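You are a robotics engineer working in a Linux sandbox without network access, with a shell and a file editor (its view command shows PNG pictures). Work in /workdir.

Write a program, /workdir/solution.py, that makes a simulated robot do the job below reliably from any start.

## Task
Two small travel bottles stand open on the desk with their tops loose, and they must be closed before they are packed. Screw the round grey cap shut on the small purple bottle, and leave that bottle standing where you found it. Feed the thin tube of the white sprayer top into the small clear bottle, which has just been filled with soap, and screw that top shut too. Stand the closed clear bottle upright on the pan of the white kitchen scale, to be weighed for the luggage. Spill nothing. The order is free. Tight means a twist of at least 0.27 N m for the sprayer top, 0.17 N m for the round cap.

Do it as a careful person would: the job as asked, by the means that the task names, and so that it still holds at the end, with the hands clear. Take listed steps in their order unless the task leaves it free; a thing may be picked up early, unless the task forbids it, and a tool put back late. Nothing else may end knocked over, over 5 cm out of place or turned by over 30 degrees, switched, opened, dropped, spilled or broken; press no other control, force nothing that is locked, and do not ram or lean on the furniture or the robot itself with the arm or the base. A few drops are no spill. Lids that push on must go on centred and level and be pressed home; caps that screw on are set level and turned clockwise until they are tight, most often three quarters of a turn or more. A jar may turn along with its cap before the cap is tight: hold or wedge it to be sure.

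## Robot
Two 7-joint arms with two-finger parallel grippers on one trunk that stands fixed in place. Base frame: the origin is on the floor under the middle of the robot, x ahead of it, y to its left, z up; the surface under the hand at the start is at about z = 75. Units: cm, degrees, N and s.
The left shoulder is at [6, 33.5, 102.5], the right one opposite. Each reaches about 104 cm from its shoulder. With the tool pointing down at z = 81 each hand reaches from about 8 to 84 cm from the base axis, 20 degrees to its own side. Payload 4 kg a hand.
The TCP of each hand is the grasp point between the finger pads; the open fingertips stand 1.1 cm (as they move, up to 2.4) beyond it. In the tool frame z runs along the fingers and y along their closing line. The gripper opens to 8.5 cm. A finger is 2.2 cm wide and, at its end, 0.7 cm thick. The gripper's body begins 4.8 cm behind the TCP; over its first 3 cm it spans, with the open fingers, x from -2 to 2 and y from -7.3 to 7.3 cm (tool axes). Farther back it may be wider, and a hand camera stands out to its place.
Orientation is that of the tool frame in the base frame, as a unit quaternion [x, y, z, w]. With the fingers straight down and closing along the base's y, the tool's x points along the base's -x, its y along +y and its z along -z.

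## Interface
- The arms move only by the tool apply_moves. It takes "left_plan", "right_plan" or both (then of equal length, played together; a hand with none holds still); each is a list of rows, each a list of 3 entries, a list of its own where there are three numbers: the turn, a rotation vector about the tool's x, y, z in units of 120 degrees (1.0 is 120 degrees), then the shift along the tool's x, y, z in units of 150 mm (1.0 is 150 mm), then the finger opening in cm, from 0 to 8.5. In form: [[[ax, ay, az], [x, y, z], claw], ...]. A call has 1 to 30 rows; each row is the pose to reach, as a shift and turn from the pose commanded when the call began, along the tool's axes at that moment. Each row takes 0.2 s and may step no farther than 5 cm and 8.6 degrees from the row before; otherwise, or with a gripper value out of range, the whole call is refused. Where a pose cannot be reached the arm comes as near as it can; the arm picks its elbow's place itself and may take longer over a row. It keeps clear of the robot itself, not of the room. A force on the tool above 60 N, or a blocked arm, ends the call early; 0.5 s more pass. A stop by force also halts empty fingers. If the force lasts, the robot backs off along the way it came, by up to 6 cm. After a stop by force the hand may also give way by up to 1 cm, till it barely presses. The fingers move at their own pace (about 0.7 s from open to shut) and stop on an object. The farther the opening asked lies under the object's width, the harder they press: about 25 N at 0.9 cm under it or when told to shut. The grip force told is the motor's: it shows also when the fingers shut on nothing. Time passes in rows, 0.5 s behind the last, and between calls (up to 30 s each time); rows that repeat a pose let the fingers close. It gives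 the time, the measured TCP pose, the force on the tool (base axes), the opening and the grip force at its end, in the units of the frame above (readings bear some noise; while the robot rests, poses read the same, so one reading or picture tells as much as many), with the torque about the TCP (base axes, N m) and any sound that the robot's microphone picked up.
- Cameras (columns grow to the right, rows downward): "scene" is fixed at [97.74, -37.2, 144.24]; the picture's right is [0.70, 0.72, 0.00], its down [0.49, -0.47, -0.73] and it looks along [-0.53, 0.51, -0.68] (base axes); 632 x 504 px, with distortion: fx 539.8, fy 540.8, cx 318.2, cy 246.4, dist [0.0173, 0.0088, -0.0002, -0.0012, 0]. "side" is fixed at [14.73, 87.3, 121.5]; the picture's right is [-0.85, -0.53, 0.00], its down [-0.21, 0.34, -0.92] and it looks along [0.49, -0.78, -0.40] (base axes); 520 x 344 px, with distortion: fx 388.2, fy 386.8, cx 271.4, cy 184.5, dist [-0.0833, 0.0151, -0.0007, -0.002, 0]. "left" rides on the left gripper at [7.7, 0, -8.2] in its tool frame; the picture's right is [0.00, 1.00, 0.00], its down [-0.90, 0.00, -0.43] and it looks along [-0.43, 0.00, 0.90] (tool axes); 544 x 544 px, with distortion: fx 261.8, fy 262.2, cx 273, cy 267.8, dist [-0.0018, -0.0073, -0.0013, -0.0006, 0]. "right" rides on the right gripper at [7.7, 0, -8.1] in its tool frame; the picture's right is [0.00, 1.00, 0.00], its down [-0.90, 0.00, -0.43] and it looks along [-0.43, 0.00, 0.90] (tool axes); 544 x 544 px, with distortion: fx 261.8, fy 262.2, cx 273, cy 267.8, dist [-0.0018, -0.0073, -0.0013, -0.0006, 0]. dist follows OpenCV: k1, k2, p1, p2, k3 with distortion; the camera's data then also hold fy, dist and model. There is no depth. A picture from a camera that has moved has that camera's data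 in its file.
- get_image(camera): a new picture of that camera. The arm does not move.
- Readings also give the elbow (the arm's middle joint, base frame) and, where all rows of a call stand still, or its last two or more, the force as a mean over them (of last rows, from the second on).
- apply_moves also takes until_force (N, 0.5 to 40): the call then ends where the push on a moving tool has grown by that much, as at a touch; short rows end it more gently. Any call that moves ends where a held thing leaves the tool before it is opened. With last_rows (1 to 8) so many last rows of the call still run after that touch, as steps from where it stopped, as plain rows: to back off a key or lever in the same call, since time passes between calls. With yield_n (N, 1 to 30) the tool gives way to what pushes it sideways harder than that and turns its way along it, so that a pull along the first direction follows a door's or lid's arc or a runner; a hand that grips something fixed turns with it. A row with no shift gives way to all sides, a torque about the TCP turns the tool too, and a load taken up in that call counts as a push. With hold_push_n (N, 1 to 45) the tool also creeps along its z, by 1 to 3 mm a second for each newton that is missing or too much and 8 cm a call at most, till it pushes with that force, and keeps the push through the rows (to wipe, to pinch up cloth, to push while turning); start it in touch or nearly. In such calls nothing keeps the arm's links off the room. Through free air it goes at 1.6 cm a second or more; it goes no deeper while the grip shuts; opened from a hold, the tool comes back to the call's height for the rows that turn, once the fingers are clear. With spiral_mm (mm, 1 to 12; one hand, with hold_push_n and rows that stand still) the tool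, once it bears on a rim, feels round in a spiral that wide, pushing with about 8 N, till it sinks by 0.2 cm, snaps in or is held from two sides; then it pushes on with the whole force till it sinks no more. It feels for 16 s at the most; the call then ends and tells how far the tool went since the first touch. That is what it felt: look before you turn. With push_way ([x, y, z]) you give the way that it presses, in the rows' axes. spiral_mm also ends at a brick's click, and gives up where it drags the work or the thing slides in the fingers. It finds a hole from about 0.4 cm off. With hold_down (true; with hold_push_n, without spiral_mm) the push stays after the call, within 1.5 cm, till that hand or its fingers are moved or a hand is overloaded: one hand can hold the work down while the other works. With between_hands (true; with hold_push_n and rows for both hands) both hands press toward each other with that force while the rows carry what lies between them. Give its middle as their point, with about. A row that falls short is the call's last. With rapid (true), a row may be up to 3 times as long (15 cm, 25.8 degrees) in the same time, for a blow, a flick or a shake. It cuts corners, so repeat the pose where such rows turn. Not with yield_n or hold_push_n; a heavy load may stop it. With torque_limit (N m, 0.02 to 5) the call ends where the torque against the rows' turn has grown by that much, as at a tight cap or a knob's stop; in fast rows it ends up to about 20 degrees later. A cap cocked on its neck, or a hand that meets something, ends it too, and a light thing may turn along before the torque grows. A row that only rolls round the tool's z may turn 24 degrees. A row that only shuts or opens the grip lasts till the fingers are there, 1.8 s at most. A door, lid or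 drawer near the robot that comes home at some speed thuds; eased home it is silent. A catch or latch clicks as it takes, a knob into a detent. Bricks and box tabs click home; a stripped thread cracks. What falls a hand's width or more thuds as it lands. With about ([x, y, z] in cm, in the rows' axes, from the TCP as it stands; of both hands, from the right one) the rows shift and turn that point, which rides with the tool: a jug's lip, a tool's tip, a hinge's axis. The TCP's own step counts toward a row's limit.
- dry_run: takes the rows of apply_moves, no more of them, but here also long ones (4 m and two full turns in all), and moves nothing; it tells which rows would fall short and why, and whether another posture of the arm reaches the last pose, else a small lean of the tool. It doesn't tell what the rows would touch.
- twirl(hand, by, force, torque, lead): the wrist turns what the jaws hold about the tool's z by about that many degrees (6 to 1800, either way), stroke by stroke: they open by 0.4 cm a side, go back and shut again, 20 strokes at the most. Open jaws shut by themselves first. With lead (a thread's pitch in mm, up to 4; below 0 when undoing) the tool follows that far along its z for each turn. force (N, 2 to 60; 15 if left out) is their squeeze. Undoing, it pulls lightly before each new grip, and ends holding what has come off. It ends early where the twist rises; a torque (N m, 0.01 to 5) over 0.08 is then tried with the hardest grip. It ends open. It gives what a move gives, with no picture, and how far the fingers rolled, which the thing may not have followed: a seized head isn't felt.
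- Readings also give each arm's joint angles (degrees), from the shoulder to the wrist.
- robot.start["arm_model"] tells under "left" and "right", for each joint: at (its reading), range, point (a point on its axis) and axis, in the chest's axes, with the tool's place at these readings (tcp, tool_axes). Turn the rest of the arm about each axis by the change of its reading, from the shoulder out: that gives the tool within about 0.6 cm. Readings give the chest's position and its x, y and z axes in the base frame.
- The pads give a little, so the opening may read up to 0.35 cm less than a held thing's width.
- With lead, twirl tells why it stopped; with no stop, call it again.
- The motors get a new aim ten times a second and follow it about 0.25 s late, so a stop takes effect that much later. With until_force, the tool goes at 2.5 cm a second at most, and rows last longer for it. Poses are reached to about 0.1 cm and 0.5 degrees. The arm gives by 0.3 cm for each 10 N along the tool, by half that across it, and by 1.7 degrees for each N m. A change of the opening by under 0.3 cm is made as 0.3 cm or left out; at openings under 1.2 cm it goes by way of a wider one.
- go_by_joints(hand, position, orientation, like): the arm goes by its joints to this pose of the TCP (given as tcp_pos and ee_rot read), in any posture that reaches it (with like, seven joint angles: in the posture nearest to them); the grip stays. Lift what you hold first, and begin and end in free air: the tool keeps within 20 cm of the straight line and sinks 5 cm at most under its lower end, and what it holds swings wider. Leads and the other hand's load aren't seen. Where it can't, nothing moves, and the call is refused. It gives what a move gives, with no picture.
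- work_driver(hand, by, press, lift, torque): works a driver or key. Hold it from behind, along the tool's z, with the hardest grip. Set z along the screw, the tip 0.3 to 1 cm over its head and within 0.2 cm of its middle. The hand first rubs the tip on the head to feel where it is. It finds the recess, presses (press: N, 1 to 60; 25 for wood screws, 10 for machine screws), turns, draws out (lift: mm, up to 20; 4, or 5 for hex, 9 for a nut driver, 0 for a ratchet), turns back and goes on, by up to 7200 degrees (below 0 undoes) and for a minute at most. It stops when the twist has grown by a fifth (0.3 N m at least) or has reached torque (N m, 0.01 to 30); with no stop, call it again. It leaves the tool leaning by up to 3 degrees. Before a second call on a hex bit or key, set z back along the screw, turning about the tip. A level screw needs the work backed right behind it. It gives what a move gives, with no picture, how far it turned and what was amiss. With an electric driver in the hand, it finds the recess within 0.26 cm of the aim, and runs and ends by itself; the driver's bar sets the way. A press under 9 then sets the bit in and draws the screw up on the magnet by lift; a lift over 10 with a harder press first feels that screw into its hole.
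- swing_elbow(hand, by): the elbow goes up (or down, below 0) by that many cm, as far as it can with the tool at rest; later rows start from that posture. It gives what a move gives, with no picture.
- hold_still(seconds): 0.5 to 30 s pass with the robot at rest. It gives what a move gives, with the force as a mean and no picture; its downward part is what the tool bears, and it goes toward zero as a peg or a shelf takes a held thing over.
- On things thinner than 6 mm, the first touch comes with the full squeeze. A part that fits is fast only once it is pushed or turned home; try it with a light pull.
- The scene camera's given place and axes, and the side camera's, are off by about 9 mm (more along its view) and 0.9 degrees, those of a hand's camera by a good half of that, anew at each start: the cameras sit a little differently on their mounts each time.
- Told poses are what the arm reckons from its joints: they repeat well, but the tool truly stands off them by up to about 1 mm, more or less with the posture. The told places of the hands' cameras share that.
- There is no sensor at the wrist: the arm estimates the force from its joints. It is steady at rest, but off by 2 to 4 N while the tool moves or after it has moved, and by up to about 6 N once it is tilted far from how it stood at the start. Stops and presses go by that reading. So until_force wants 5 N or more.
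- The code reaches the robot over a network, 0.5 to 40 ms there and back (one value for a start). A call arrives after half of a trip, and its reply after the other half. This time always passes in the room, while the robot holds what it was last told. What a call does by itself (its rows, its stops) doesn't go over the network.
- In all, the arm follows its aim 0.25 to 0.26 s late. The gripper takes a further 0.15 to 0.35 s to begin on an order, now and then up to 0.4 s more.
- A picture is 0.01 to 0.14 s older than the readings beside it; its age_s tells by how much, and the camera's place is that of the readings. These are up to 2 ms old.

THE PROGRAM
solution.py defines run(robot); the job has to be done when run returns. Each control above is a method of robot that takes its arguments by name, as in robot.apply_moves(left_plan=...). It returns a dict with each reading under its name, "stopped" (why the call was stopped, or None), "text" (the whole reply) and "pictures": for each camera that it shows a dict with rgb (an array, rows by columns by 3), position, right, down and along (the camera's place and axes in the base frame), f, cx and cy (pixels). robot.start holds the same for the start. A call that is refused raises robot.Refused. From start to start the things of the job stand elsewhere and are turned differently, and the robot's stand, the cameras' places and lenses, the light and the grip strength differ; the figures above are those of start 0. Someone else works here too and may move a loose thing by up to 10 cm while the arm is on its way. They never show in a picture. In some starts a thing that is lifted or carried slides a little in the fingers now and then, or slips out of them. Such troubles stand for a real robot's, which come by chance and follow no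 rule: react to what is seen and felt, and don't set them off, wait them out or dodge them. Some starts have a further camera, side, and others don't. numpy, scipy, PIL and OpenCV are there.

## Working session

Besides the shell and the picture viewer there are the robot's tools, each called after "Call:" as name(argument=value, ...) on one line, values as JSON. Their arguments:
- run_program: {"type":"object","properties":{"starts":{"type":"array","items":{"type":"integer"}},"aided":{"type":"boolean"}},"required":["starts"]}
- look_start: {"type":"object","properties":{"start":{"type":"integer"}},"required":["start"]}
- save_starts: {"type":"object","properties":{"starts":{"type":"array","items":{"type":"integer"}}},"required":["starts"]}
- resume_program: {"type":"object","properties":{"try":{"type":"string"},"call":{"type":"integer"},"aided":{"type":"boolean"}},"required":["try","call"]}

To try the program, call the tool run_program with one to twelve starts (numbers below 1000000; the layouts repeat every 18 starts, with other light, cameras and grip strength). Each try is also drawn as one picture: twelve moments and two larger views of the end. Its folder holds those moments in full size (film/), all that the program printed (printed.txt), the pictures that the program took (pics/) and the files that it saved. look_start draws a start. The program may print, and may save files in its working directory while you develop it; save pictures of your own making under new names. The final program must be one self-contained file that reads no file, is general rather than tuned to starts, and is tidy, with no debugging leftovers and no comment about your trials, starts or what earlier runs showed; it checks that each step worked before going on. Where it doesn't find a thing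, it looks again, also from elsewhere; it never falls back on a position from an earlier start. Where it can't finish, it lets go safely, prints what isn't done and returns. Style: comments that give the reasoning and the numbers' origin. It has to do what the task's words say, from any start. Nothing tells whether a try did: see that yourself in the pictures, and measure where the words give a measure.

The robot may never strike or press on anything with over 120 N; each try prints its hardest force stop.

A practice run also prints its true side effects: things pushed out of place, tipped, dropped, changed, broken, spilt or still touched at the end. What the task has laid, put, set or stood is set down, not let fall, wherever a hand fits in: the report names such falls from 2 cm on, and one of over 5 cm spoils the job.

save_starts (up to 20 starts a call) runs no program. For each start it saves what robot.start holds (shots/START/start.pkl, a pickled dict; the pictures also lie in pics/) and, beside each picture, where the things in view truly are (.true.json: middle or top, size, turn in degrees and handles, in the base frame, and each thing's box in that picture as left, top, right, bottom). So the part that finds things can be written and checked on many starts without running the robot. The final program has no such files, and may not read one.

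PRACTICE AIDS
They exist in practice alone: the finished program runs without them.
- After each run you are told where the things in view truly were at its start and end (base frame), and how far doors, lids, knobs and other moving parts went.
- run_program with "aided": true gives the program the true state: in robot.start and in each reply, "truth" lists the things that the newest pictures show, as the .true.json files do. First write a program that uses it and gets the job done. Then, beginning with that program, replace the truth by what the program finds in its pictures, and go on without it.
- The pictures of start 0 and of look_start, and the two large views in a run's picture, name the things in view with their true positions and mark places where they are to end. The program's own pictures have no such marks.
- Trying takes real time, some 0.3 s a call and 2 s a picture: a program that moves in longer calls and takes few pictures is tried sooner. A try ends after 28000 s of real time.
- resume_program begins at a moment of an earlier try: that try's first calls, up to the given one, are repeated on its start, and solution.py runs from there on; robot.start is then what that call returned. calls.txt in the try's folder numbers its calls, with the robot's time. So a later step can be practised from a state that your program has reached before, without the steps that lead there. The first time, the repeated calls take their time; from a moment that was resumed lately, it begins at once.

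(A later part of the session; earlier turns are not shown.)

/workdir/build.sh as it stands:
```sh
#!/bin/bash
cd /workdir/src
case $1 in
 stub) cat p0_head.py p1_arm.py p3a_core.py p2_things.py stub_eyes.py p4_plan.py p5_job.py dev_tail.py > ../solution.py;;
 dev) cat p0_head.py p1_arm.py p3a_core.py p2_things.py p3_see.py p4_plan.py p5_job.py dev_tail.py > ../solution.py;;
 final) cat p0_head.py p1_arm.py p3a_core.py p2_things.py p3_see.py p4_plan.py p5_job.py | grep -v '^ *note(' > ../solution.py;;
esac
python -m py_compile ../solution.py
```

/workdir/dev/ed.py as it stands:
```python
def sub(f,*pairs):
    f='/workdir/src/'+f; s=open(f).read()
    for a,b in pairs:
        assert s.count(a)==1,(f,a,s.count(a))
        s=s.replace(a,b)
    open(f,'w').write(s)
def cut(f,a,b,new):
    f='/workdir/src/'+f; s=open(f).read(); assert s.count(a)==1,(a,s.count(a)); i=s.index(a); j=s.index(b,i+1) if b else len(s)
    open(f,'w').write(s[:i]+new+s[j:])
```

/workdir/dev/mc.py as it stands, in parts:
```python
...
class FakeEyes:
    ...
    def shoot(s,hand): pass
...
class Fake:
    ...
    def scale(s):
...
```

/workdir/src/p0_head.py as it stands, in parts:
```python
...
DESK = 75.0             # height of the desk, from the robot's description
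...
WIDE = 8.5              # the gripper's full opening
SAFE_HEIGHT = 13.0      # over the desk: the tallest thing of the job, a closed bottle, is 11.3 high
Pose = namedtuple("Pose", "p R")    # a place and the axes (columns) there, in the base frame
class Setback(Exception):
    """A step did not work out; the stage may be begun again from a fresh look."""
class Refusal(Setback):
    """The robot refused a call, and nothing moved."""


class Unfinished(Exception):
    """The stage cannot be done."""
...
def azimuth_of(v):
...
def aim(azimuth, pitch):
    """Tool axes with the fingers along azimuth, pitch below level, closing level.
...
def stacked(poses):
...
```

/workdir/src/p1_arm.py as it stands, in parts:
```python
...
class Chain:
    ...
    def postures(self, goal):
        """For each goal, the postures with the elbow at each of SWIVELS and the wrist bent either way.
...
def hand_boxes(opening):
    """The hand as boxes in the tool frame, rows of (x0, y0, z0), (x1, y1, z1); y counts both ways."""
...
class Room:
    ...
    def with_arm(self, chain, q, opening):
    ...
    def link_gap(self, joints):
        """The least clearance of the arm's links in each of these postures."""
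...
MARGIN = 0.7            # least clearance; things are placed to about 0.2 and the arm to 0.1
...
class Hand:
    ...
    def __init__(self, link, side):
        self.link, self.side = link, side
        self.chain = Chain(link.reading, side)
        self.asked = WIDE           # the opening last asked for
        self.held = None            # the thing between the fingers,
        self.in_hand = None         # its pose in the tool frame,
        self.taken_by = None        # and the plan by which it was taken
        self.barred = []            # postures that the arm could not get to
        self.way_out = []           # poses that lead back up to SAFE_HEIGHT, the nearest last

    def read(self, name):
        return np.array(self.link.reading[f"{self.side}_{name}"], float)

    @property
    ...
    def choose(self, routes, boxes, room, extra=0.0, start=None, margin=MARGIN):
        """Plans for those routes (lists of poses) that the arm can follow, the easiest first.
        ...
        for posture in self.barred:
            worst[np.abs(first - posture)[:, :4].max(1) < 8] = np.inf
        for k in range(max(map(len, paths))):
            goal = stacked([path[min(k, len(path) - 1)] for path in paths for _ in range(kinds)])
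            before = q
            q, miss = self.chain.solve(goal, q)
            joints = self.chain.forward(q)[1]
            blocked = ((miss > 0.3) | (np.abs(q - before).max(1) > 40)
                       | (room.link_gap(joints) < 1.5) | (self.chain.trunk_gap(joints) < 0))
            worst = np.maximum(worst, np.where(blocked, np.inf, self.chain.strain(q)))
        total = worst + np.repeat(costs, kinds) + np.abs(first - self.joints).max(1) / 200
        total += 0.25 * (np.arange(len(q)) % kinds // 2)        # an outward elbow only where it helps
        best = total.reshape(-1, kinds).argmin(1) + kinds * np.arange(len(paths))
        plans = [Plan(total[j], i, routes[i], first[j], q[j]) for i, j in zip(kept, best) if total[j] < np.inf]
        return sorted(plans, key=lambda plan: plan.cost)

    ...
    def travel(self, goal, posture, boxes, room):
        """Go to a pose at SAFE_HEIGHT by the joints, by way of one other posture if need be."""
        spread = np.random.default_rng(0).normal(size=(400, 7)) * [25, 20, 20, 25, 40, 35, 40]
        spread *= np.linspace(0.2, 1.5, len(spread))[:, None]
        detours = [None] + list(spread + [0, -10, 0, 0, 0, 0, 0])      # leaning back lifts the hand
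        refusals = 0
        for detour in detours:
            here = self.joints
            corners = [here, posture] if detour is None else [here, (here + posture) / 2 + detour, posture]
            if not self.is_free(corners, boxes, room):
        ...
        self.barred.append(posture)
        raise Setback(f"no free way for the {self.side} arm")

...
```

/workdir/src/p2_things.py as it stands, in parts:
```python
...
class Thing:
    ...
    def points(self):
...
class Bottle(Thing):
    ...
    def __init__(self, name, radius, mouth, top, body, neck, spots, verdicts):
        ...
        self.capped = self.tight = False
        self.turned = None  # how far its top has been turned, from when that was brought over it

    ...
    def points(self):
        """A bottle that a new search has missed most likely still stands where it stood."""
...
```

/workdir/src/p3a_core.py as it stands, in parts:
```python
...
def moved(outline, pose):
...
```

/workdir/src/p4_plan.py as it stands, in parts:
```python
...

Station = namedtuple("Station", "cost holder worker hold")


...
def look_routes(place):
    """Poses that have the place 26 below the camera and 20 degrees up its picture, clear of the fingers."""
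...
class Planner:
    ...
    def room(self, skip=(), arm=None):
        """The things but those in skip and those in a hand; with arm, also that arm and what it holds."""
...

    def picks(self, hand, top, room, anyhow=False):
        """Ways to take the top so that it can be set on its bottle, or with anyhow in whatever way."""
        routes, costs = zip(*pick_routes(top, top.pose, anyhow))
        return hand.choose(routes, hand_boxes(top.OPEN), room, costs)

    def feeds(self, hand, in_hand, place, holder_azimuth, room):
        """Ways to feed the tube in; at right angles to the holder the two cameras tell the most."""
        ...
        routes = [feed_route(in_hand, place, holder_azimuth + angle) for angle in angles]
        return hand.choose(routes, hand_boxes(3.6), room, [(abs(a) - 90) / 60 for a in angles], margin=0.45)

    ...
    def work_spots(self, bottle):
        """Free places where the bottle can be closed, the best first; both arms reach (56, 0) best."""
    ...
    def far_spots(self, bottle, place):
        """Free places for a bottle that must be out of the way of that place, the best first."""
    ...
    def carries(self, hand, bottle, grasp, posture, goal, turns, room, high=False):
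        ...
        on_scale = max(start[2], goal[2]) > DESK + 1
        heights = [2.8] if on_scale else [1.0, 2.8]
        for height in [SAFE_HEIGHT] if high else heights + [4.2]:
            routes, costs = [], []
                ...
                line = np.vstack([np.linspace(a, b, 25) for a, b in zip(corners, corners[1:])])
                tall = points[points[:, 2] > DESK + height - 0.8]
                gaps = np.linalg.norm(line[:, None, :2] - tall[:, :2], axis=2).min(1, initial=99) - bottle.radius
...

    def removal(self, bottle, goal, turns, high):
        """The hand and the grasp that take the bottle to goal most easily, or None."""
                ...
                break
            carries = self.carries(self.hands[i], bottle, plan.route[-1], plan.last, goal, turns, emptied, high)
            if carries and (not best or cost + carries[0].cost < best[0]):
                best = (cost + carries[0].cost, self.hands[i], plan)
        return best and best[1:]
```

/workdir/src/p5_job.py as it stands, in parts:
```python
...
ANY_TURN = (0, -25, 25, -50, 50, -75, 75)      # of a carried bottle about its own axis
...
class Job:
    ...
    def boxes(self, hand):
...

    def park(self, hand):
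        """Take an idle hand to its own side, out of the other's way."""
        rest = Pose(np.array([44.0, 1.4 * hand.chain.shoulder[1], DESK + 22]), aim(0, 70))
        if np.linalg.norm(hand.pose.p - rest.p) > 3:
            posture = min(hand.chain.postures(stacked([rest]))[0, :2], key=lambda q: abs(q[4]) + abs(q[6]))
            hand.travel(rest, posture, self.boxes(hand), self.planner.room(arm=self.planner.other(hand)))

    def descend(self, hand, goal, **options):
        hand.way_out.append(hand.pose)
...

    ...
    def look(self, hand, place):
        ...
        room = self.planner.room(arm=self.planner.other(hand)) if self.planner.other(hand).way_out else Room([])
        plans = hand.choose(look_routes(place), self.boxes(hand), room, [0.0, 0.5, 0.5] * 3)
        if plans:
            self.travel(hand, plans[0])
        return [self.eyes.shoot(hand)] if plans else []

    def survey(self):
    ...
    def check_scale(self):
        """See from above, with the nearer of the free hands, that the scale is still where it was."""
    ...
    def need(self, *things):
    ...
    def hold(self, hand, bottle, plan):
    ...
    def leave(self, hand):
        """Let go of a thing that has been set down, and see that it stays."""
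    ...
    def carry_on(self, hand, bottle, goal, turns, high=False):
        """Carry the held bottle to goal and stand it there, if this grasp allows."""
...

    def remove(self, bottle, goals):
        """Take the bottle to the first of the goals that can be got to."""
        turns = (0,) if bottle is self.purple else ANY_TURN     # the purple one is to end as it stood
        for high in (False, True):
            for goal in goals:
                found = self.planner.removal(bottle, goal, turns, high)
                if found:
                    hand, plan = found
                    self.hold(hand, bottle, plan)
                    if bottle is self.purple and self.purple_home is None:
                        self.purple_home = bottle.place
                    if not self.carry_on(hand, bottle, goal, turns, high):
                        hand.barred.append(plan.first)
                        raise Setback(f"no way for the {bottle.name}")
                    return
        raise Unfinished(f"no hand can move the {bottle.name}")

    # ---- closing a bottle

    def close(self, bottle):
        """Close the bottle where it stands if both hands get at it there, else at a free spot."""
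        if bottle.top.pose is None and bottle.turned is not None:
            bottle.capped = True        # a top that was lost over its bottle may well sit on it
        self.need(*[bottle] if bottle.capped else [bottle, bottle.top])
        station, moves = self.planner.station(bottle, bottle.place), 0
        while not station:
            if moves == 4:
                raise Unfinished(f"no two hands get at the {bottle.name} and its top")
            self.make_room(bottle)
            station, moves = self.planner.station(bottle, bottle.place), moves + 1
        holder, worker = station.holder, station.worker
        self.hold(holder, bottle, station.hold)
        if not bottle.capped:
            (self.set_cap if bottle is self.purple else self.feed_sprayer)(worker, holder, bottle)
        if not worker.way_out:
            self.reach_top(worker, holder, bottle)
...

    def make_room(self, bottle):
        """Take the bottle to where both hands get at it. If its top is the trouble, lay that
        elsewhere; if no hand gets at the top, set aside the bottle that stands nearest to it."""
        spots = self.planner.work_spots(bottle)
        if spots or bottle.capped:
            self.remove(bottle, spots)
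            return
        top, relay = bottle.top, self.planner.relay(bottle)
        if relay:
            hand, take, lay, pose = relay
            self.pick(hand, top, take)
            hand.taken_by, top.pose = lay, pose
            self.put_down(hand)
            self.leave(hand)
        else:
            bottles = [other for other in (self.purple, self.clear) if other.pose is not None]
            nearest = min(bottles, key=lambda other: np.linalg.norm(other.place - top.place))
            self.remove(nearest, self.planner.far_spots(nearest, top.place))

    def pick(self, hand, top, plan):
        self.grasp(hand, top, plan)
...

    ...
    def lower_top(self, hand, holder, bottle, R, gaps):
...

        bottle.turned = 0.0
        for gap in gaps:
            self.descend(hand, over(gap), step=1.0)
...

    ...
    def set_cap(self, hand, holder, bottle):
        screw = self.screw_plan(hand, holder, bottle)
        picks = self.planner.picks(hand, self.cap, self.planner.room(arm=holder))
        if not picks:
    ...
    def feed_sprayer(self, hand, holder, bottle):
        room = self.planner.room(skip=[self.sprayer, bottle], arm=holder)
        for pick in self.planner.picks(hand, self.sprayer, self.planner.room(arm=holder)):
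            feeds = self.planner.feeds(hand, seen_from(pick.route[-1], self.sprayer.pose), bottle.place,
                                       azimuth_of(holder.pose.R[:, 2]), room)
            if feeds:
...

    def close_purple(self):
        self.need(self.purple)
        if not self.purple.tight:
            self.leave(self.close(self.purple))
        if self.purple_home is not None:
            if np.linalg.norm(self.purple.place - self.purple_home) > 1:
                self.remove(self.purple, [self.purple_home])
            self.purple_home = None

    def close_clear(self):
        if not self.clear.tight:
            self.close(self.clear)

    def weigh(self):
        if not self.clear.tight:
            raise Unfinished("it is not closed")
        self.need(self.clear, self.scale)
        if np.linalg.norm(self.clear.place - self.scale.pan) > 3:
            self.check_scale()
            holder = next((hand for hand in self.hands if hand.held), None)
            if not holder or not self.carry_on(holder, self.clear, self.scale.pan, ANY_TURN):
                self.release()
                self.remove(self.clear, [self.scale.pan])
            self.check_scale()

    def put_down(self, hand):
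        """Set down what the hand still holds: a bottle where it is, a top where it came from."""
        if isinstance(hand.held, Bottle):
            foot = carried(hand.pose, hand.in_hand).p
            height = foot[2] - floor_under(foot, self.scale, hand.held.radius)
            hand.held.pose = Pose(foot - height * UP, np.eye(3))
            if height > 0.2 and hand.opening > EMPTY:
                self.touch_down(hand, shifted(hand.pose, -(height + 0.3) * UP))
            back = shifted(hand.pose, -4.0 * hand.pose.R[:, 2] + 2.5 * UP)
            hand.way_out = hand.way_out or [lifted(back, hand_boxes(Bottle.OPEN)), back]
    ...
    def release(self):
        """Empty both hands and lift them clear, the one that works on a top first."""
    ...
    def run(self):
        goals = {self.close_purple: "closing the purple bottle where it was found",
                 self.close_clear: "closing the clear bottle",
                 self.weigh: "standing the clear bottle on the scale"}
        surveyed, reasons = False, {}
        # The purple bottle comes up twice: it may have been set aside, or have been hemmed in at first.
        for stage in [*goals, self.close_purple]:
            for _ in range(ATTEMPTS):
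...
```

```bash
cd /workdir; grep -H "WATCH.* in \(left\|right\)" runs/*/log.txt | grep -v ^runs/032 | cut -c6-170; python dev/tr.py plain 291 92 98;  python dev/tr.py plain 142 118 130
```

```text
014_start0/log.txt:   WATCH round cap in left [ -0.15   0.06 -10.75] -> [ 12.98  -1.59 -17.63] tilt 32 yaw -61.0
014_start0/log.txt:   WATCH round cap in left [ 12.98  -1.59 -17.63] -> [ 11.98 -35.09   6.83] tilt 0 yaw -10.0
014_start0/log.txt:   WATCH round cap in left [ 11.98 -35.09   6.83] -> [-0.03  0.15  5.67] tilt 0 yaw -10.0
014_start0/log.txt:   WATCH round cap in left [-0.03  0.15  5.67] -> [0.07 0.03 3.83] tilt 0 yaw -10.0
014_start0/log.txt:   WATCH round cap in left [0.07 0.03 3.83] -> [ 0.02 -0.07  3.48] tilt 0 yaw -10.0
014_start0/log.txt:   WATCH travel spray bottle in right [0.86 0.04 0.35] -> [-12.35 -11.86 -13.85] tilt 0 yaw -140.0
014_start0/log.txt:   WATCH travel spray bottle in right [-12.35 -11.86 -13.85] -> [-0.73 -0.12  1.86] tilt 0 yaw -140.0
014_start0/log.txt:   WATCH clear sprayer hood in right [  4.98  -0.12 -11.13] -> [  9.98  16.63 -14.56] tilt 114 yaw -42.0
014_start0/log.txt:   WATCH clear sprayer hood in right [  9.98  16.63 -14.56] -> [ 5.69  4.69 -8.77] tilt 101 yaw -10.0
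014_start0/log.txt:   WATCH clear sprayer hood in right [ 5.69  4.69 -8.77] -> [-24.78   7.4   -0.82] tilt 48 yaw 117.0
014_start0/log.txt:   WATCH clear sprayer hood in right [-24.78   7.4   -0.82] -> [-13.08   6.92   2.05] tilt 1 yaw 102.0
014_start0/log.txt:   WATCH clear sprayer hood in right [-13.08   6.92   2.05] -> [ 0.9  -0.05  2.79] tilt 1 yaw 102.0
014_start0/log.txt:   WATCH clear sprayer hood in right [ 0.9  -0.05  2.79] -> [-0.85 -0.15  1.24] tilt 1 yaw 102.0
014_start0/log.txt:   WATCH clear sprayer hood in right [-0.85 -0.15  1.24] -> [ 1.16 -0.01  2.84] tilt 1 yaw 102.0
014_start0/log.txt:   WATCH clear sprayer hood in right [ 1.16 -0.01  2.84] -> [-0.04 -0.12  2.09] tilt 1 yaw 102.0
014_start0/log.txt:   WATCH clear sprayer hood in right [-0.04 -0.12  2.09] -> [-1.46  0.05  0.8 ] tilt 1 yaw 102.0
014_start0/log.txt:   WATCH clear sprayer hood in right [-1.46  0.05  0.8 ] -> [-0.85 -0.16  1.19] tilt 1 yaw 102.0
014_start0/log.txt:   WATCH clear sprayer hood in right [-0.85 -0.16  1.19] -> [-1.75 -0.04  0.76] tilt 0 yaw 101.0
014_start0/log.txt:   WATCH travel spray bottle in left [ 0.7  -0.09  0.8 ] -> [ 3.36 -0.03 -0.28] tilt 0 yaw -143.0
014_start0/log.txt:   WATCH travel spray bottle in left [ 3.36 -0.03 -0.28] -> [-14.93 -19.9  -37.66] tilt 0 yaw -99.0
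014_start0/log.txt:   WATCH travel spray bottle in left [-14.93 -19.9  -37.66] -> [ 1.08 -6.47  1.5 ] tilt 1 yaw -93.0
014_start0/log.txt:   WATCH travel spray bottle in left [ 1.08 -6.47  1.5 ] -> [-0.28  0.13  1.18] tilt 0 yaw -93.0
014_start2/log.txt:   WATCH round cap in left [ -0.17   0.06 -10.84] -> [ -8.64 -11.15   1.83] tilt 0 yaw -50.0
014_start2/log.txt:   WATCH round cap in left [ -8.64 -11.15   1.83] -> [-0.08 -0.06  5.81] tilt 0 yaw -50.0
014_start2/log.txt:   WATCH round cap in left [-0.08 -0.06  5.81] -> [ 0.15 -0.18  3.76] tilt 0 yaw -50.0
014_start2/log.txt:   WATCH round cap in left [ 0.15 -0.18  3.76] -> [-0.12  0.05  3.4 ] tilt 0 yaw -50.0
014_start2/log.txt:   WATCH cooling lotion bottle in right [0.62 0.   0.77] -> [ 0.79 -0.11  0.95] tilt 0 yaw -133.0
014_start2/log.txt:   WATCH travel spray bottle in right [0.75 0.06 0.3 ] -> [-15.95   2.17 -18.33] tilt 0 yaw -171.0
014_start2/log.txt:   WATCH travel spray bottle in right [-15.95   2.17 -18.33] -> [-0.91 -0.02  1.78] tilt 0 yaw -171.0
015_start12/log.txt:   WATCH travel spray bottle in left [0.75 0.04 0.74] -> [0.68 0.04 0.35] tilt 3 yaw -116.0
015_start3/log.txt:   WATCH travel spray bottle in left [0.84 0.01 0.75] -> [0.58 0.01 0.06] tilt 1 yaw 136.0
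015_start4/log.txt:   WATCH cooling lotion bottle in left [0.64 0.05 0.73] -> [0.39 0.06 0.33] tilt 4 yaw 62.0
015_start9/log.txt:   WATCH travel spray bottle in left [0.7  0.08 0.62] -> [0.52 0.03 0.28] tilt 2 yaw 73.0
018_start18/log.txt:   WATCH cooling lotion bottle in right [ 0.71 -0.01  0.71] -> [0.52 0.01 0.27] tilt 1 yaw -47.0
023_start42/log.txt:   WATCH travel spray bottle in left [0.75 0.08 0.6 ] -> [ 0.49 -0.01  0.29] tilt 1 yaw 148.0
028_start66/log.txt:   WATCH travel spray bottle in left [ 0.72 -0.08  0.57] -> [ 0.09 -0.03  0.52] tilt 3 yaw -89.0
029_start68/log.txt:   WATCH travel spray bottle in right [-0.05  0.14  1.18] -> [-0.26  0.06  0.84] tilt 4 yaw -63.0
92 r [55.3 -1.4 95.5] az65 pi38 [ 14  29   0 112 -90  38 -52] 2.4 travel travel feed_sprayer close close_clear 0
93 r [55.3 -1.4 92.3] az65 pi38 [ 13  33   0 114 -97  38 -43] 2.4 move descend lower_top feed_sprayer close 0
94 r [55.1 -1.3 92.5] az66 pi38 [ 13  33   0 114 -96  39 -45] 2.4 move lower_top feed_sprayer close close_clear 0
95 r [55.1 -1.3 91.2] az66 pi38 [ 13  35   0 114 -98  39 -42] 2.4 move descend lower_top feed_sprayer close 0
96 r [55.1 -1.3 85.3] az66 pi38 [  14   43    0  115 -109   42  -28] 2.4 touch_down feel_for_seat lower_top feed_sprayer close 0
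97 r [55.1 -1.3 83.9] az66 pi38 [  14   44    1  116 -111   42  -25] 2.4 touch_down feel_for_seat lower_top feed_sprayer close 0
98 r [55.1 -1.3 83.9] az66 pi38 [  14   44    1  116 -111   42  -25] 3.5 grip feed_sprayer close close_clear 0
291 ok n136 6s ki[44 22] pu[37 -4] cl[ 65 -22] sp[ 62 -10] ro[ 47 -17] {('r', 'clear bottle'): 96} 
118 r [52.  -4.  84.6] az37 pi90 [  44   44   21   83  -17   57 -129] 3.7 stroke screw close close_clear 0
119 r [52.  -4.  84.6] az37 pi90 [ 32  43   0  82   0  55 -62] 3.7 roll stroke screw close close_clear 0
120 r [52.  -4.  84.6] az37 pinan [  44   44   21   83  -17   57 -129] 3.7 stroke screw close close_clear 0
121 r [52.  -4.  84.6] az37 pi90 [ 32  43   0  82   0  55 -62] 3.7 roll stroke screw close close_clear 0
122 r [52.  -4.  84.6] az37 pi90 [  44   44   21   83  -17   57 -129] 3.7 stroke screw close close_clear 0
123 r [52.  -4.  84.6] az37 pi90 [ 32  43   0  82   0  55 -62] 3.7 roll stroke screw close close_clear 0
124 r [52.  -4.  84.6] az37 pi90 [  44   44   21   83  -17   57 -129] 3.7 stroke screw close close_clear 0
125 r [52.  -4.  84.6] az37 pi90 [ 32  43   0  82   0  55 -62] 3.7 roll stroke screw close close_clear 0
126 r [52.  -4.  84.6] az37 pi90 [  40   43   14   82  -11   56 -104] 3.7 stroke screw close close_clear 0
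127 r [52.  -4.  84.6] az37 pi90 [ 32  43   0  82   0  55 -62] 3.7 roll stroke screw close close_clear 0
128 r [52.  -4.  84.6] az37 pi90 [ 32  43   0  82   0  55 -62] 3.7 stroke screw close close_clear 0
129 r [52.  -4.  84.6] az37 pi90 [ 32  43   0  82   0  55 -62] 3.7 stroke screw close close_clear 0
130 r [52.  -4.  92.1] az32 pi90 [ 32  38   0  76   0  66 -62] 3.7 move withdraw screw close close_clear 0
142 ok n174 9s ki[37 19] pu[59 10] cl[ 79 -22] sp[ 62 -10] ro[ 47 -17]  ['standing the clear bottle on the scale: no free way for the right arm']/workdir/dev/tr.py:10: RuntimeWarning: invalid value encountered in arcsin
  p=s.pose(h); P(s.n,h[0],p.p.round(1),'az%.0f pi%.0f'%(azimuth_of(p.R[:,2]),-np.degrees(np.arcsin(p.R[2,2]))),s.q[h].round().astype(int),'%.1f'%s.o[h],*[n for n in names[1:] if n not in('call','play','hop','trial','run','<module>')][:5],len(LOG))
```

```bash
cd /workdir; python - <<'EOF'
import sys; sys.path.insert(0,'/workdir/dev')
from ed import *
sub('p4_plan.py',
('''    def picks(self, hand, top, room, anyhow=False):''','''    def picks(self, hand, top, room, anyhow=False, slack=0.0):'''),
('''hand_boxes(top.OPEN), room, costs)

    def feeds(self, hand, in_hand, place, holder_azimuth, room):''','''hand_boxes(top.OPEN), room, costs, margin=MARGIN - slack)

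    def feeds(self, hand, in_hand, place, holder_azimuth, room, slack=0.0):'''),
('''        return hand.choose(routes, hand_boxes(3.6), room, [(abs(a) - 90) / 60 for a in angles], margin=0.45)''',
'''        costs = [(abs(angle) - 90) / 60 for angle in angles]
        return hand.choose(routes, hand_boxes(3.6), room, costs, margin=0.5 - slack)'''),
('''
Station = namedtuple''','''SLACK = 0.2             # less clearance will do once a plan is under way: close looks shift things by that

Station = namedtuple'''),
('''        heights = [2.8] if on_scale else [1.0, 2.8]
        for height in [SAFE_HEIGHT] if high else heights + [4.2]:''','''        # At 3.4 it still clears the scale when it has slid down in the fingers by a centimetre or so.
        heights = [3.4, 4.4] if on_scale else [1.2, 3.4, 4.4]
        for height in [SAFE_HEIGHT] if high else heights:'''),
('''                tall = points[points[:, 2] > DESK + height - 0.8]''','''                tall = points[points[:, 2] > DESK + height - 1.3]'''))
cut('p5_job.py','    def remove(self','    # ---- closing a bottle','''    def remove(self, bottle, goals):
        """Take the bottle to the first of the goals that can be got to, and tell whether there was one."""
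        turns = (0,) if bottle is self.purple else ANY_TURN     # the purple one is to end as it stood
        for high in (False, True):
            for goal in goals:
                found = self.planner.removal(bottle, goal, turns, high)
                if found:
                    hand, plan = found
                    self.hold(hand, bottle, plan)
                    if bottle is self.purple and self.purple_home is None:
                        self.purple_home = bottle.place
                    if not self.carry_on(hand, bottle, goal, turns, high):
                        hand.barred.append(plan.first)
                        raise Setback(f"no way for the {bottle.name}")
                    return True
        return False

''')
sub('p5_job.py',('''        if bottle.top.pose is None and bottle.turned is not None:
            bottle.capped = True        # a top that was lost over its bottle may well sit on it
''','''        if bottle.top.pose is None and bottle.turned is not None:
            bottle.capped = True        # a top that was lost on its way may well have fallen onto the neck
'''),
('''            if moves == 4:
                raise Unfinished(f"no two hands get at the {bottle.name} and its top")
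            self.make_room(bottle)
''','''            if moves == 4 or not self.make_room(bottle):
                raise Unfinished(f"no two hands get at the {bottle.name} and its top")
'''),
('''        if not bottle.capped:
            (self.set_cap if''','''        if not bottle.capped:
            bottle.turned = 0.0
            (self.set_cap if'''),
('''        bottle.turned = 0.0
        for gap in gaps:''','''        for gap in gaps:'''),
('''self.planner.picks(hand, self.cap, self.planner.room(arm=holder))''','''self.planner.picks(hand, self.cap, self.planner.room(arm=holder), slack=SLACK)'''),
('''self.planner.picks(hand, self.sprayer, self.planner.room(arm=holder))''','''self.planner.picks(hand, self.sprayer, self.planner.room(arm=holder), slack=SLACK)'''),
('''azimuth_of(holder.pose.R[:, 2]), room)''','''azimuth_of(holder.pose.R[:, 2]), room, SLACK)'''))
sub('p2_things.py',("from when that was brought over it","from when a hand set out to fetch that"))
cut('p5_job.py','    def make_room(self','    def pick(self','''    def make_room(self, bottle):
        """Take the bottle to where both hands get at it. Failing that, lay its top elsewhere, or else
        set aside a bottle that hems them in. Tells whether anything could be done."""
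        if self.remove(bottle, self.planner.work_spots(bottle)):
            return True
        relay = not bottle.capped and self.planner.relay(bottle)
        if relay:
            hand, take, lay, pose = relay
            self.pick(hand, bottle.top, take)
            hand.taken_by, bottle.top.pose = lay, pose
            self.put_down(hand)
            self.leave(hand)
            return True
        place = bottle.place if bottle.capped else bottle.top.place
        near = [other for other in (self.purple, self.clear)        # within the length of a hand
                if other.pose is not None and 0 < np.linalg.norm(other.place - place) < 18]
        return any(self.remove(other, self.planner.far_spots(other, place))
                   for other in sorted(near, key=lambda other: np.linalg.norm(other.place - place)))

''')
cut('p5_job.py','    def close_purple(self','    def put_down(self','''    def close_purple(self):
        if not self.purple.tight:
            self.leave(self.close(self.purple))
        self.need(self.purple)

    def put_back(self):
        """Bring the purple bottle back to where it was found, if it had to be moved."""
        if self.purple_home is not None:
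            self.release()
            self.need(self.purple)
            if np.linalg.norm(self.purple.place - self.purple_home) > 1:
                if not self.remove(self.purple, [self.purple_home]):
                    raise Unfinished("no hand can take it there")
            self.purple_home = None

    def close_clear(self):
        """The holder keeps the bottle, so that it can go straight on to the scale."""
        if not self.clear.tight:
            self.close(self.clear)

    def weigh(self):
        if not self.clear.tight:
            raise Unfinished("it is not closed")
        self.need(self.clear, self.scale)
        if np.linalg.norm(self.clear.place - self.scale.pan) > 3:
            self.check_scale()
            holder = next((hand for hand in self.hands if hand.held), None)
            if not holder or not self.carry_on(holder, self.clear, self.scale.pan, ANY_TURN):
                self.release()
                if not self.remove(self.clear, [self.scale.pan]):
                    raise Unfinished("no hand can take it there")
            self.check_scale()

''')
sub('p5_job.py',('''        goals = {self.close_purple: "closing the purple bottle where it was found",
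''','''        goals = {self.close_purple: "closing the purple bottle",
                 self.put_back: "standing the purple bottle where it was found",
'''),
('''        # The purple bottle comes up twice: it may have been set aside, or have been hemmed in at first.
        for stage in [*goals, self.close_purple]:''','''        for stage in (self.close_purple, self.put_back, self.close_clear, self.put_back, self.weigh):'''))
EOF
python dev/mc.py plain ,215,307,309,317,142,0,30,43,78,87,107,118 | cut -c1-300
```

```text
309 ok n190 11s ki[40 31] pu[ 56 -24] cl[79 -9] sp[ 68 -10] ro[ 52 -17]  ['purple bottle: no way to take the round cap']
317 ok n220 14s ki[41 41] pu[ 55 -20] cl[ 69 -17] sp[62  0] ro[47 -7]  ['standing the clear bottle on the scale: no way for the clear bottle', 'standing the clear bottle on the scale: no way for the clear bottle']
142 ok n174 9s ki[37 19] pu[59 10] cl[ 79 -22] sp[ 62 -10] ro[ 47 -17]  ['standing the clear bottle on the scale: no free way for the right arm']
12 of 12
```

```bash
cd /workdir; python - <<'EOF'
import sys; sys.path.insert(0,'/workdir/dev')
from ed import *
sub('p0_head.py',('''"""The robot refused a call, and nothing moved."""''','''"""A move could not be begun; nothing has been touched."""'''))
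sub('p1_arm.py',('''raise Setback(f"no free way for''','''raise Refusal(f"no free way for'''),
('''        self.way_out = []           # poses that lead back up to SAFE_HEIGHT, the nearest last
''','''        self.way_out = []           # poses that lead back up to SAFE_HEIGHT, the nearest last
        # While idle it waits on its own side, out of the other hand's way.
        self.rest = Pose(np.array([44.0, 1.4 * self.chain.shoulder[1], DESK + 22]), aim(0, 70))
        self.rest_posture = min(self.chain.postures(stacked([self.rest]))[0, :2], key=lambda q: abs(q[4]) + abs(q[6]))
'''))
cut('p5_job.py','    def park(self','    def descend(','''    def park(self, hand):
        if np.linalg.norm(hand.pose.p - hand.rest.p) > 3:
            room = self.planner.room(arm=self.planner.other(hand))
            hand.travel(hand.rest, hand.rest_posture, self.boxes(hand), room)

''')
sub('p5_job.py',('''        plans = hand.choose(look_routes(place), self.boxes(hand), room, [0.0, 0.5, 0.5] * 3)
        if plans:
            self.travel(hand, plans[0])
        return [self.eyes.shoot(hand)] if plans else []
''','''        for plan in hand.choose(look_routes(place), self.boxes(hand), room, [0.0, 0.5, 0.5] * 3)[:2]:
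            try:
                self.travel(hand, plan)
            except Refusal:
                continue
            return [self.eyes.shoot(hand)]
        return []
'''))
sub('p4_plan.py',('''            carries = self.carries(self.hands[i], bottle, plan.route[-1], plan.last, goal, turns, emptied, high)
            if carries and (not best or cost + carries[0].cost < best[0]):
                best = (cost + carries[0].cost, self.hands[i], plan)
''','''            hand, idle = self.hands[i], self.hands[1 - i]
            carries = self.carries(hand, bottle, plan.route[-1], plan.last, goal, turns,
                                   emptied.with_arm(idle.chain, idle.rest_posture, WIDE), high)
            if carries and (not best or cost + carries[0].cost < best[0]):
                best = (cost + carries[0].cost, hand, plan)
'''))
EOF
python dev/mc.py plain ,317,142 | cut -c1-300; python dev/tr.py plain 309 24 32 2>/dev/null | cut -c1-200
```

```text
317 ok n153 12s ki[41 41] pu[ 55 -20] cl[ 69 -17] sp[62  0] ro[47 -7]  
142 ok n150 10s ki[37 19] pu[59 10] cl[ 79 -22] sp[ 62 -10] ro[ 47 -17]  
2 of 2
24 l [ 82.3  25.1 109.7] az-3 pi26 [  7  31   0  89 -47  -4  49] 6.6 travel travel grasp hold close 0
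25 l [ 83.7  -6.3 109.8] az5 pi9 [ 42  54   0  59 -80 -47  61] 6.6 travel travel grasp hold close 0
26 l [ 50.3 -26.3  90.2] az20 pi22 [  76   78    0   29 -113  -89   72] 6.6 travel travel grasp hold close 0
27 l [ 51.4 -25.6  82.5] az20 pi22 [  75   85    0   28 -112  -86   67] 6.6 move descend grasp hold close 0
28 l [ 55.  -24.2  78.5] az20 pi22 [  72   89    1   26 -112  -82   66] 6.6 move descend grasp hold close 0
29 l [ 55.  -24.2  78.5] az20 pi22 [  72   89    1   26 -112  -82   66] 3.2 grip grasp hold close close_purple 0
30 l [ 55.  -24.2  78.5] az20 pi22 [  72   89    1   26 -112  -82   66] 6.6 grip let_go release 1
31 l [ 50.3 -26.3  90.2] az20 pi22 [  76   78    0   29 -113  -89   72] 6.6 move withdraw let_go release 1
32 l [ 50.3 -26.3  90.2] az20 pi22 [  76   78    0   29 -113  -89   72] 8.5 grip survey 1
309 ok n190 11s ki[40 31] pu[ 56 -24] cl[79 -9] sp[ 68 -10] ro[ 52 -17]  ['purple bottle: no way to take the round cap']
```

```bash
cd /workdir; python - <<'EOF'
import sys; sys.path.insert(0,'/workdir/dev')
from ed import *
sub('p1_arm.py',('(room.link_gap(joints) < 1.5)','(room.link_gap(joints) < margin + 0.8)'))
EOF
python dev/mc.py plain ,309,1 | cut -c1-300; ./build.sh dev;  (nohup sh -c 'python dev/mc.py drop 0 120 > dev/mc_drop.txt 2>&1; python dev/mc.py plain 320 440 > dev/mc_plain.txt 2>&1' >/dev/null 2>&1 &)
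```

```text
309 ok n190 12s ki[40 31] pu[ 56 -24] cl[79 -9] sp[ 68 -10] ro[ 52 -17]  ['purple bottle: no way to take the round cap']
1 ok n158 17s ki[49  4] pu[ 64 -15] cl[76  8] sp[68 -6] ro[ 52 -12]  
2 of 2
```

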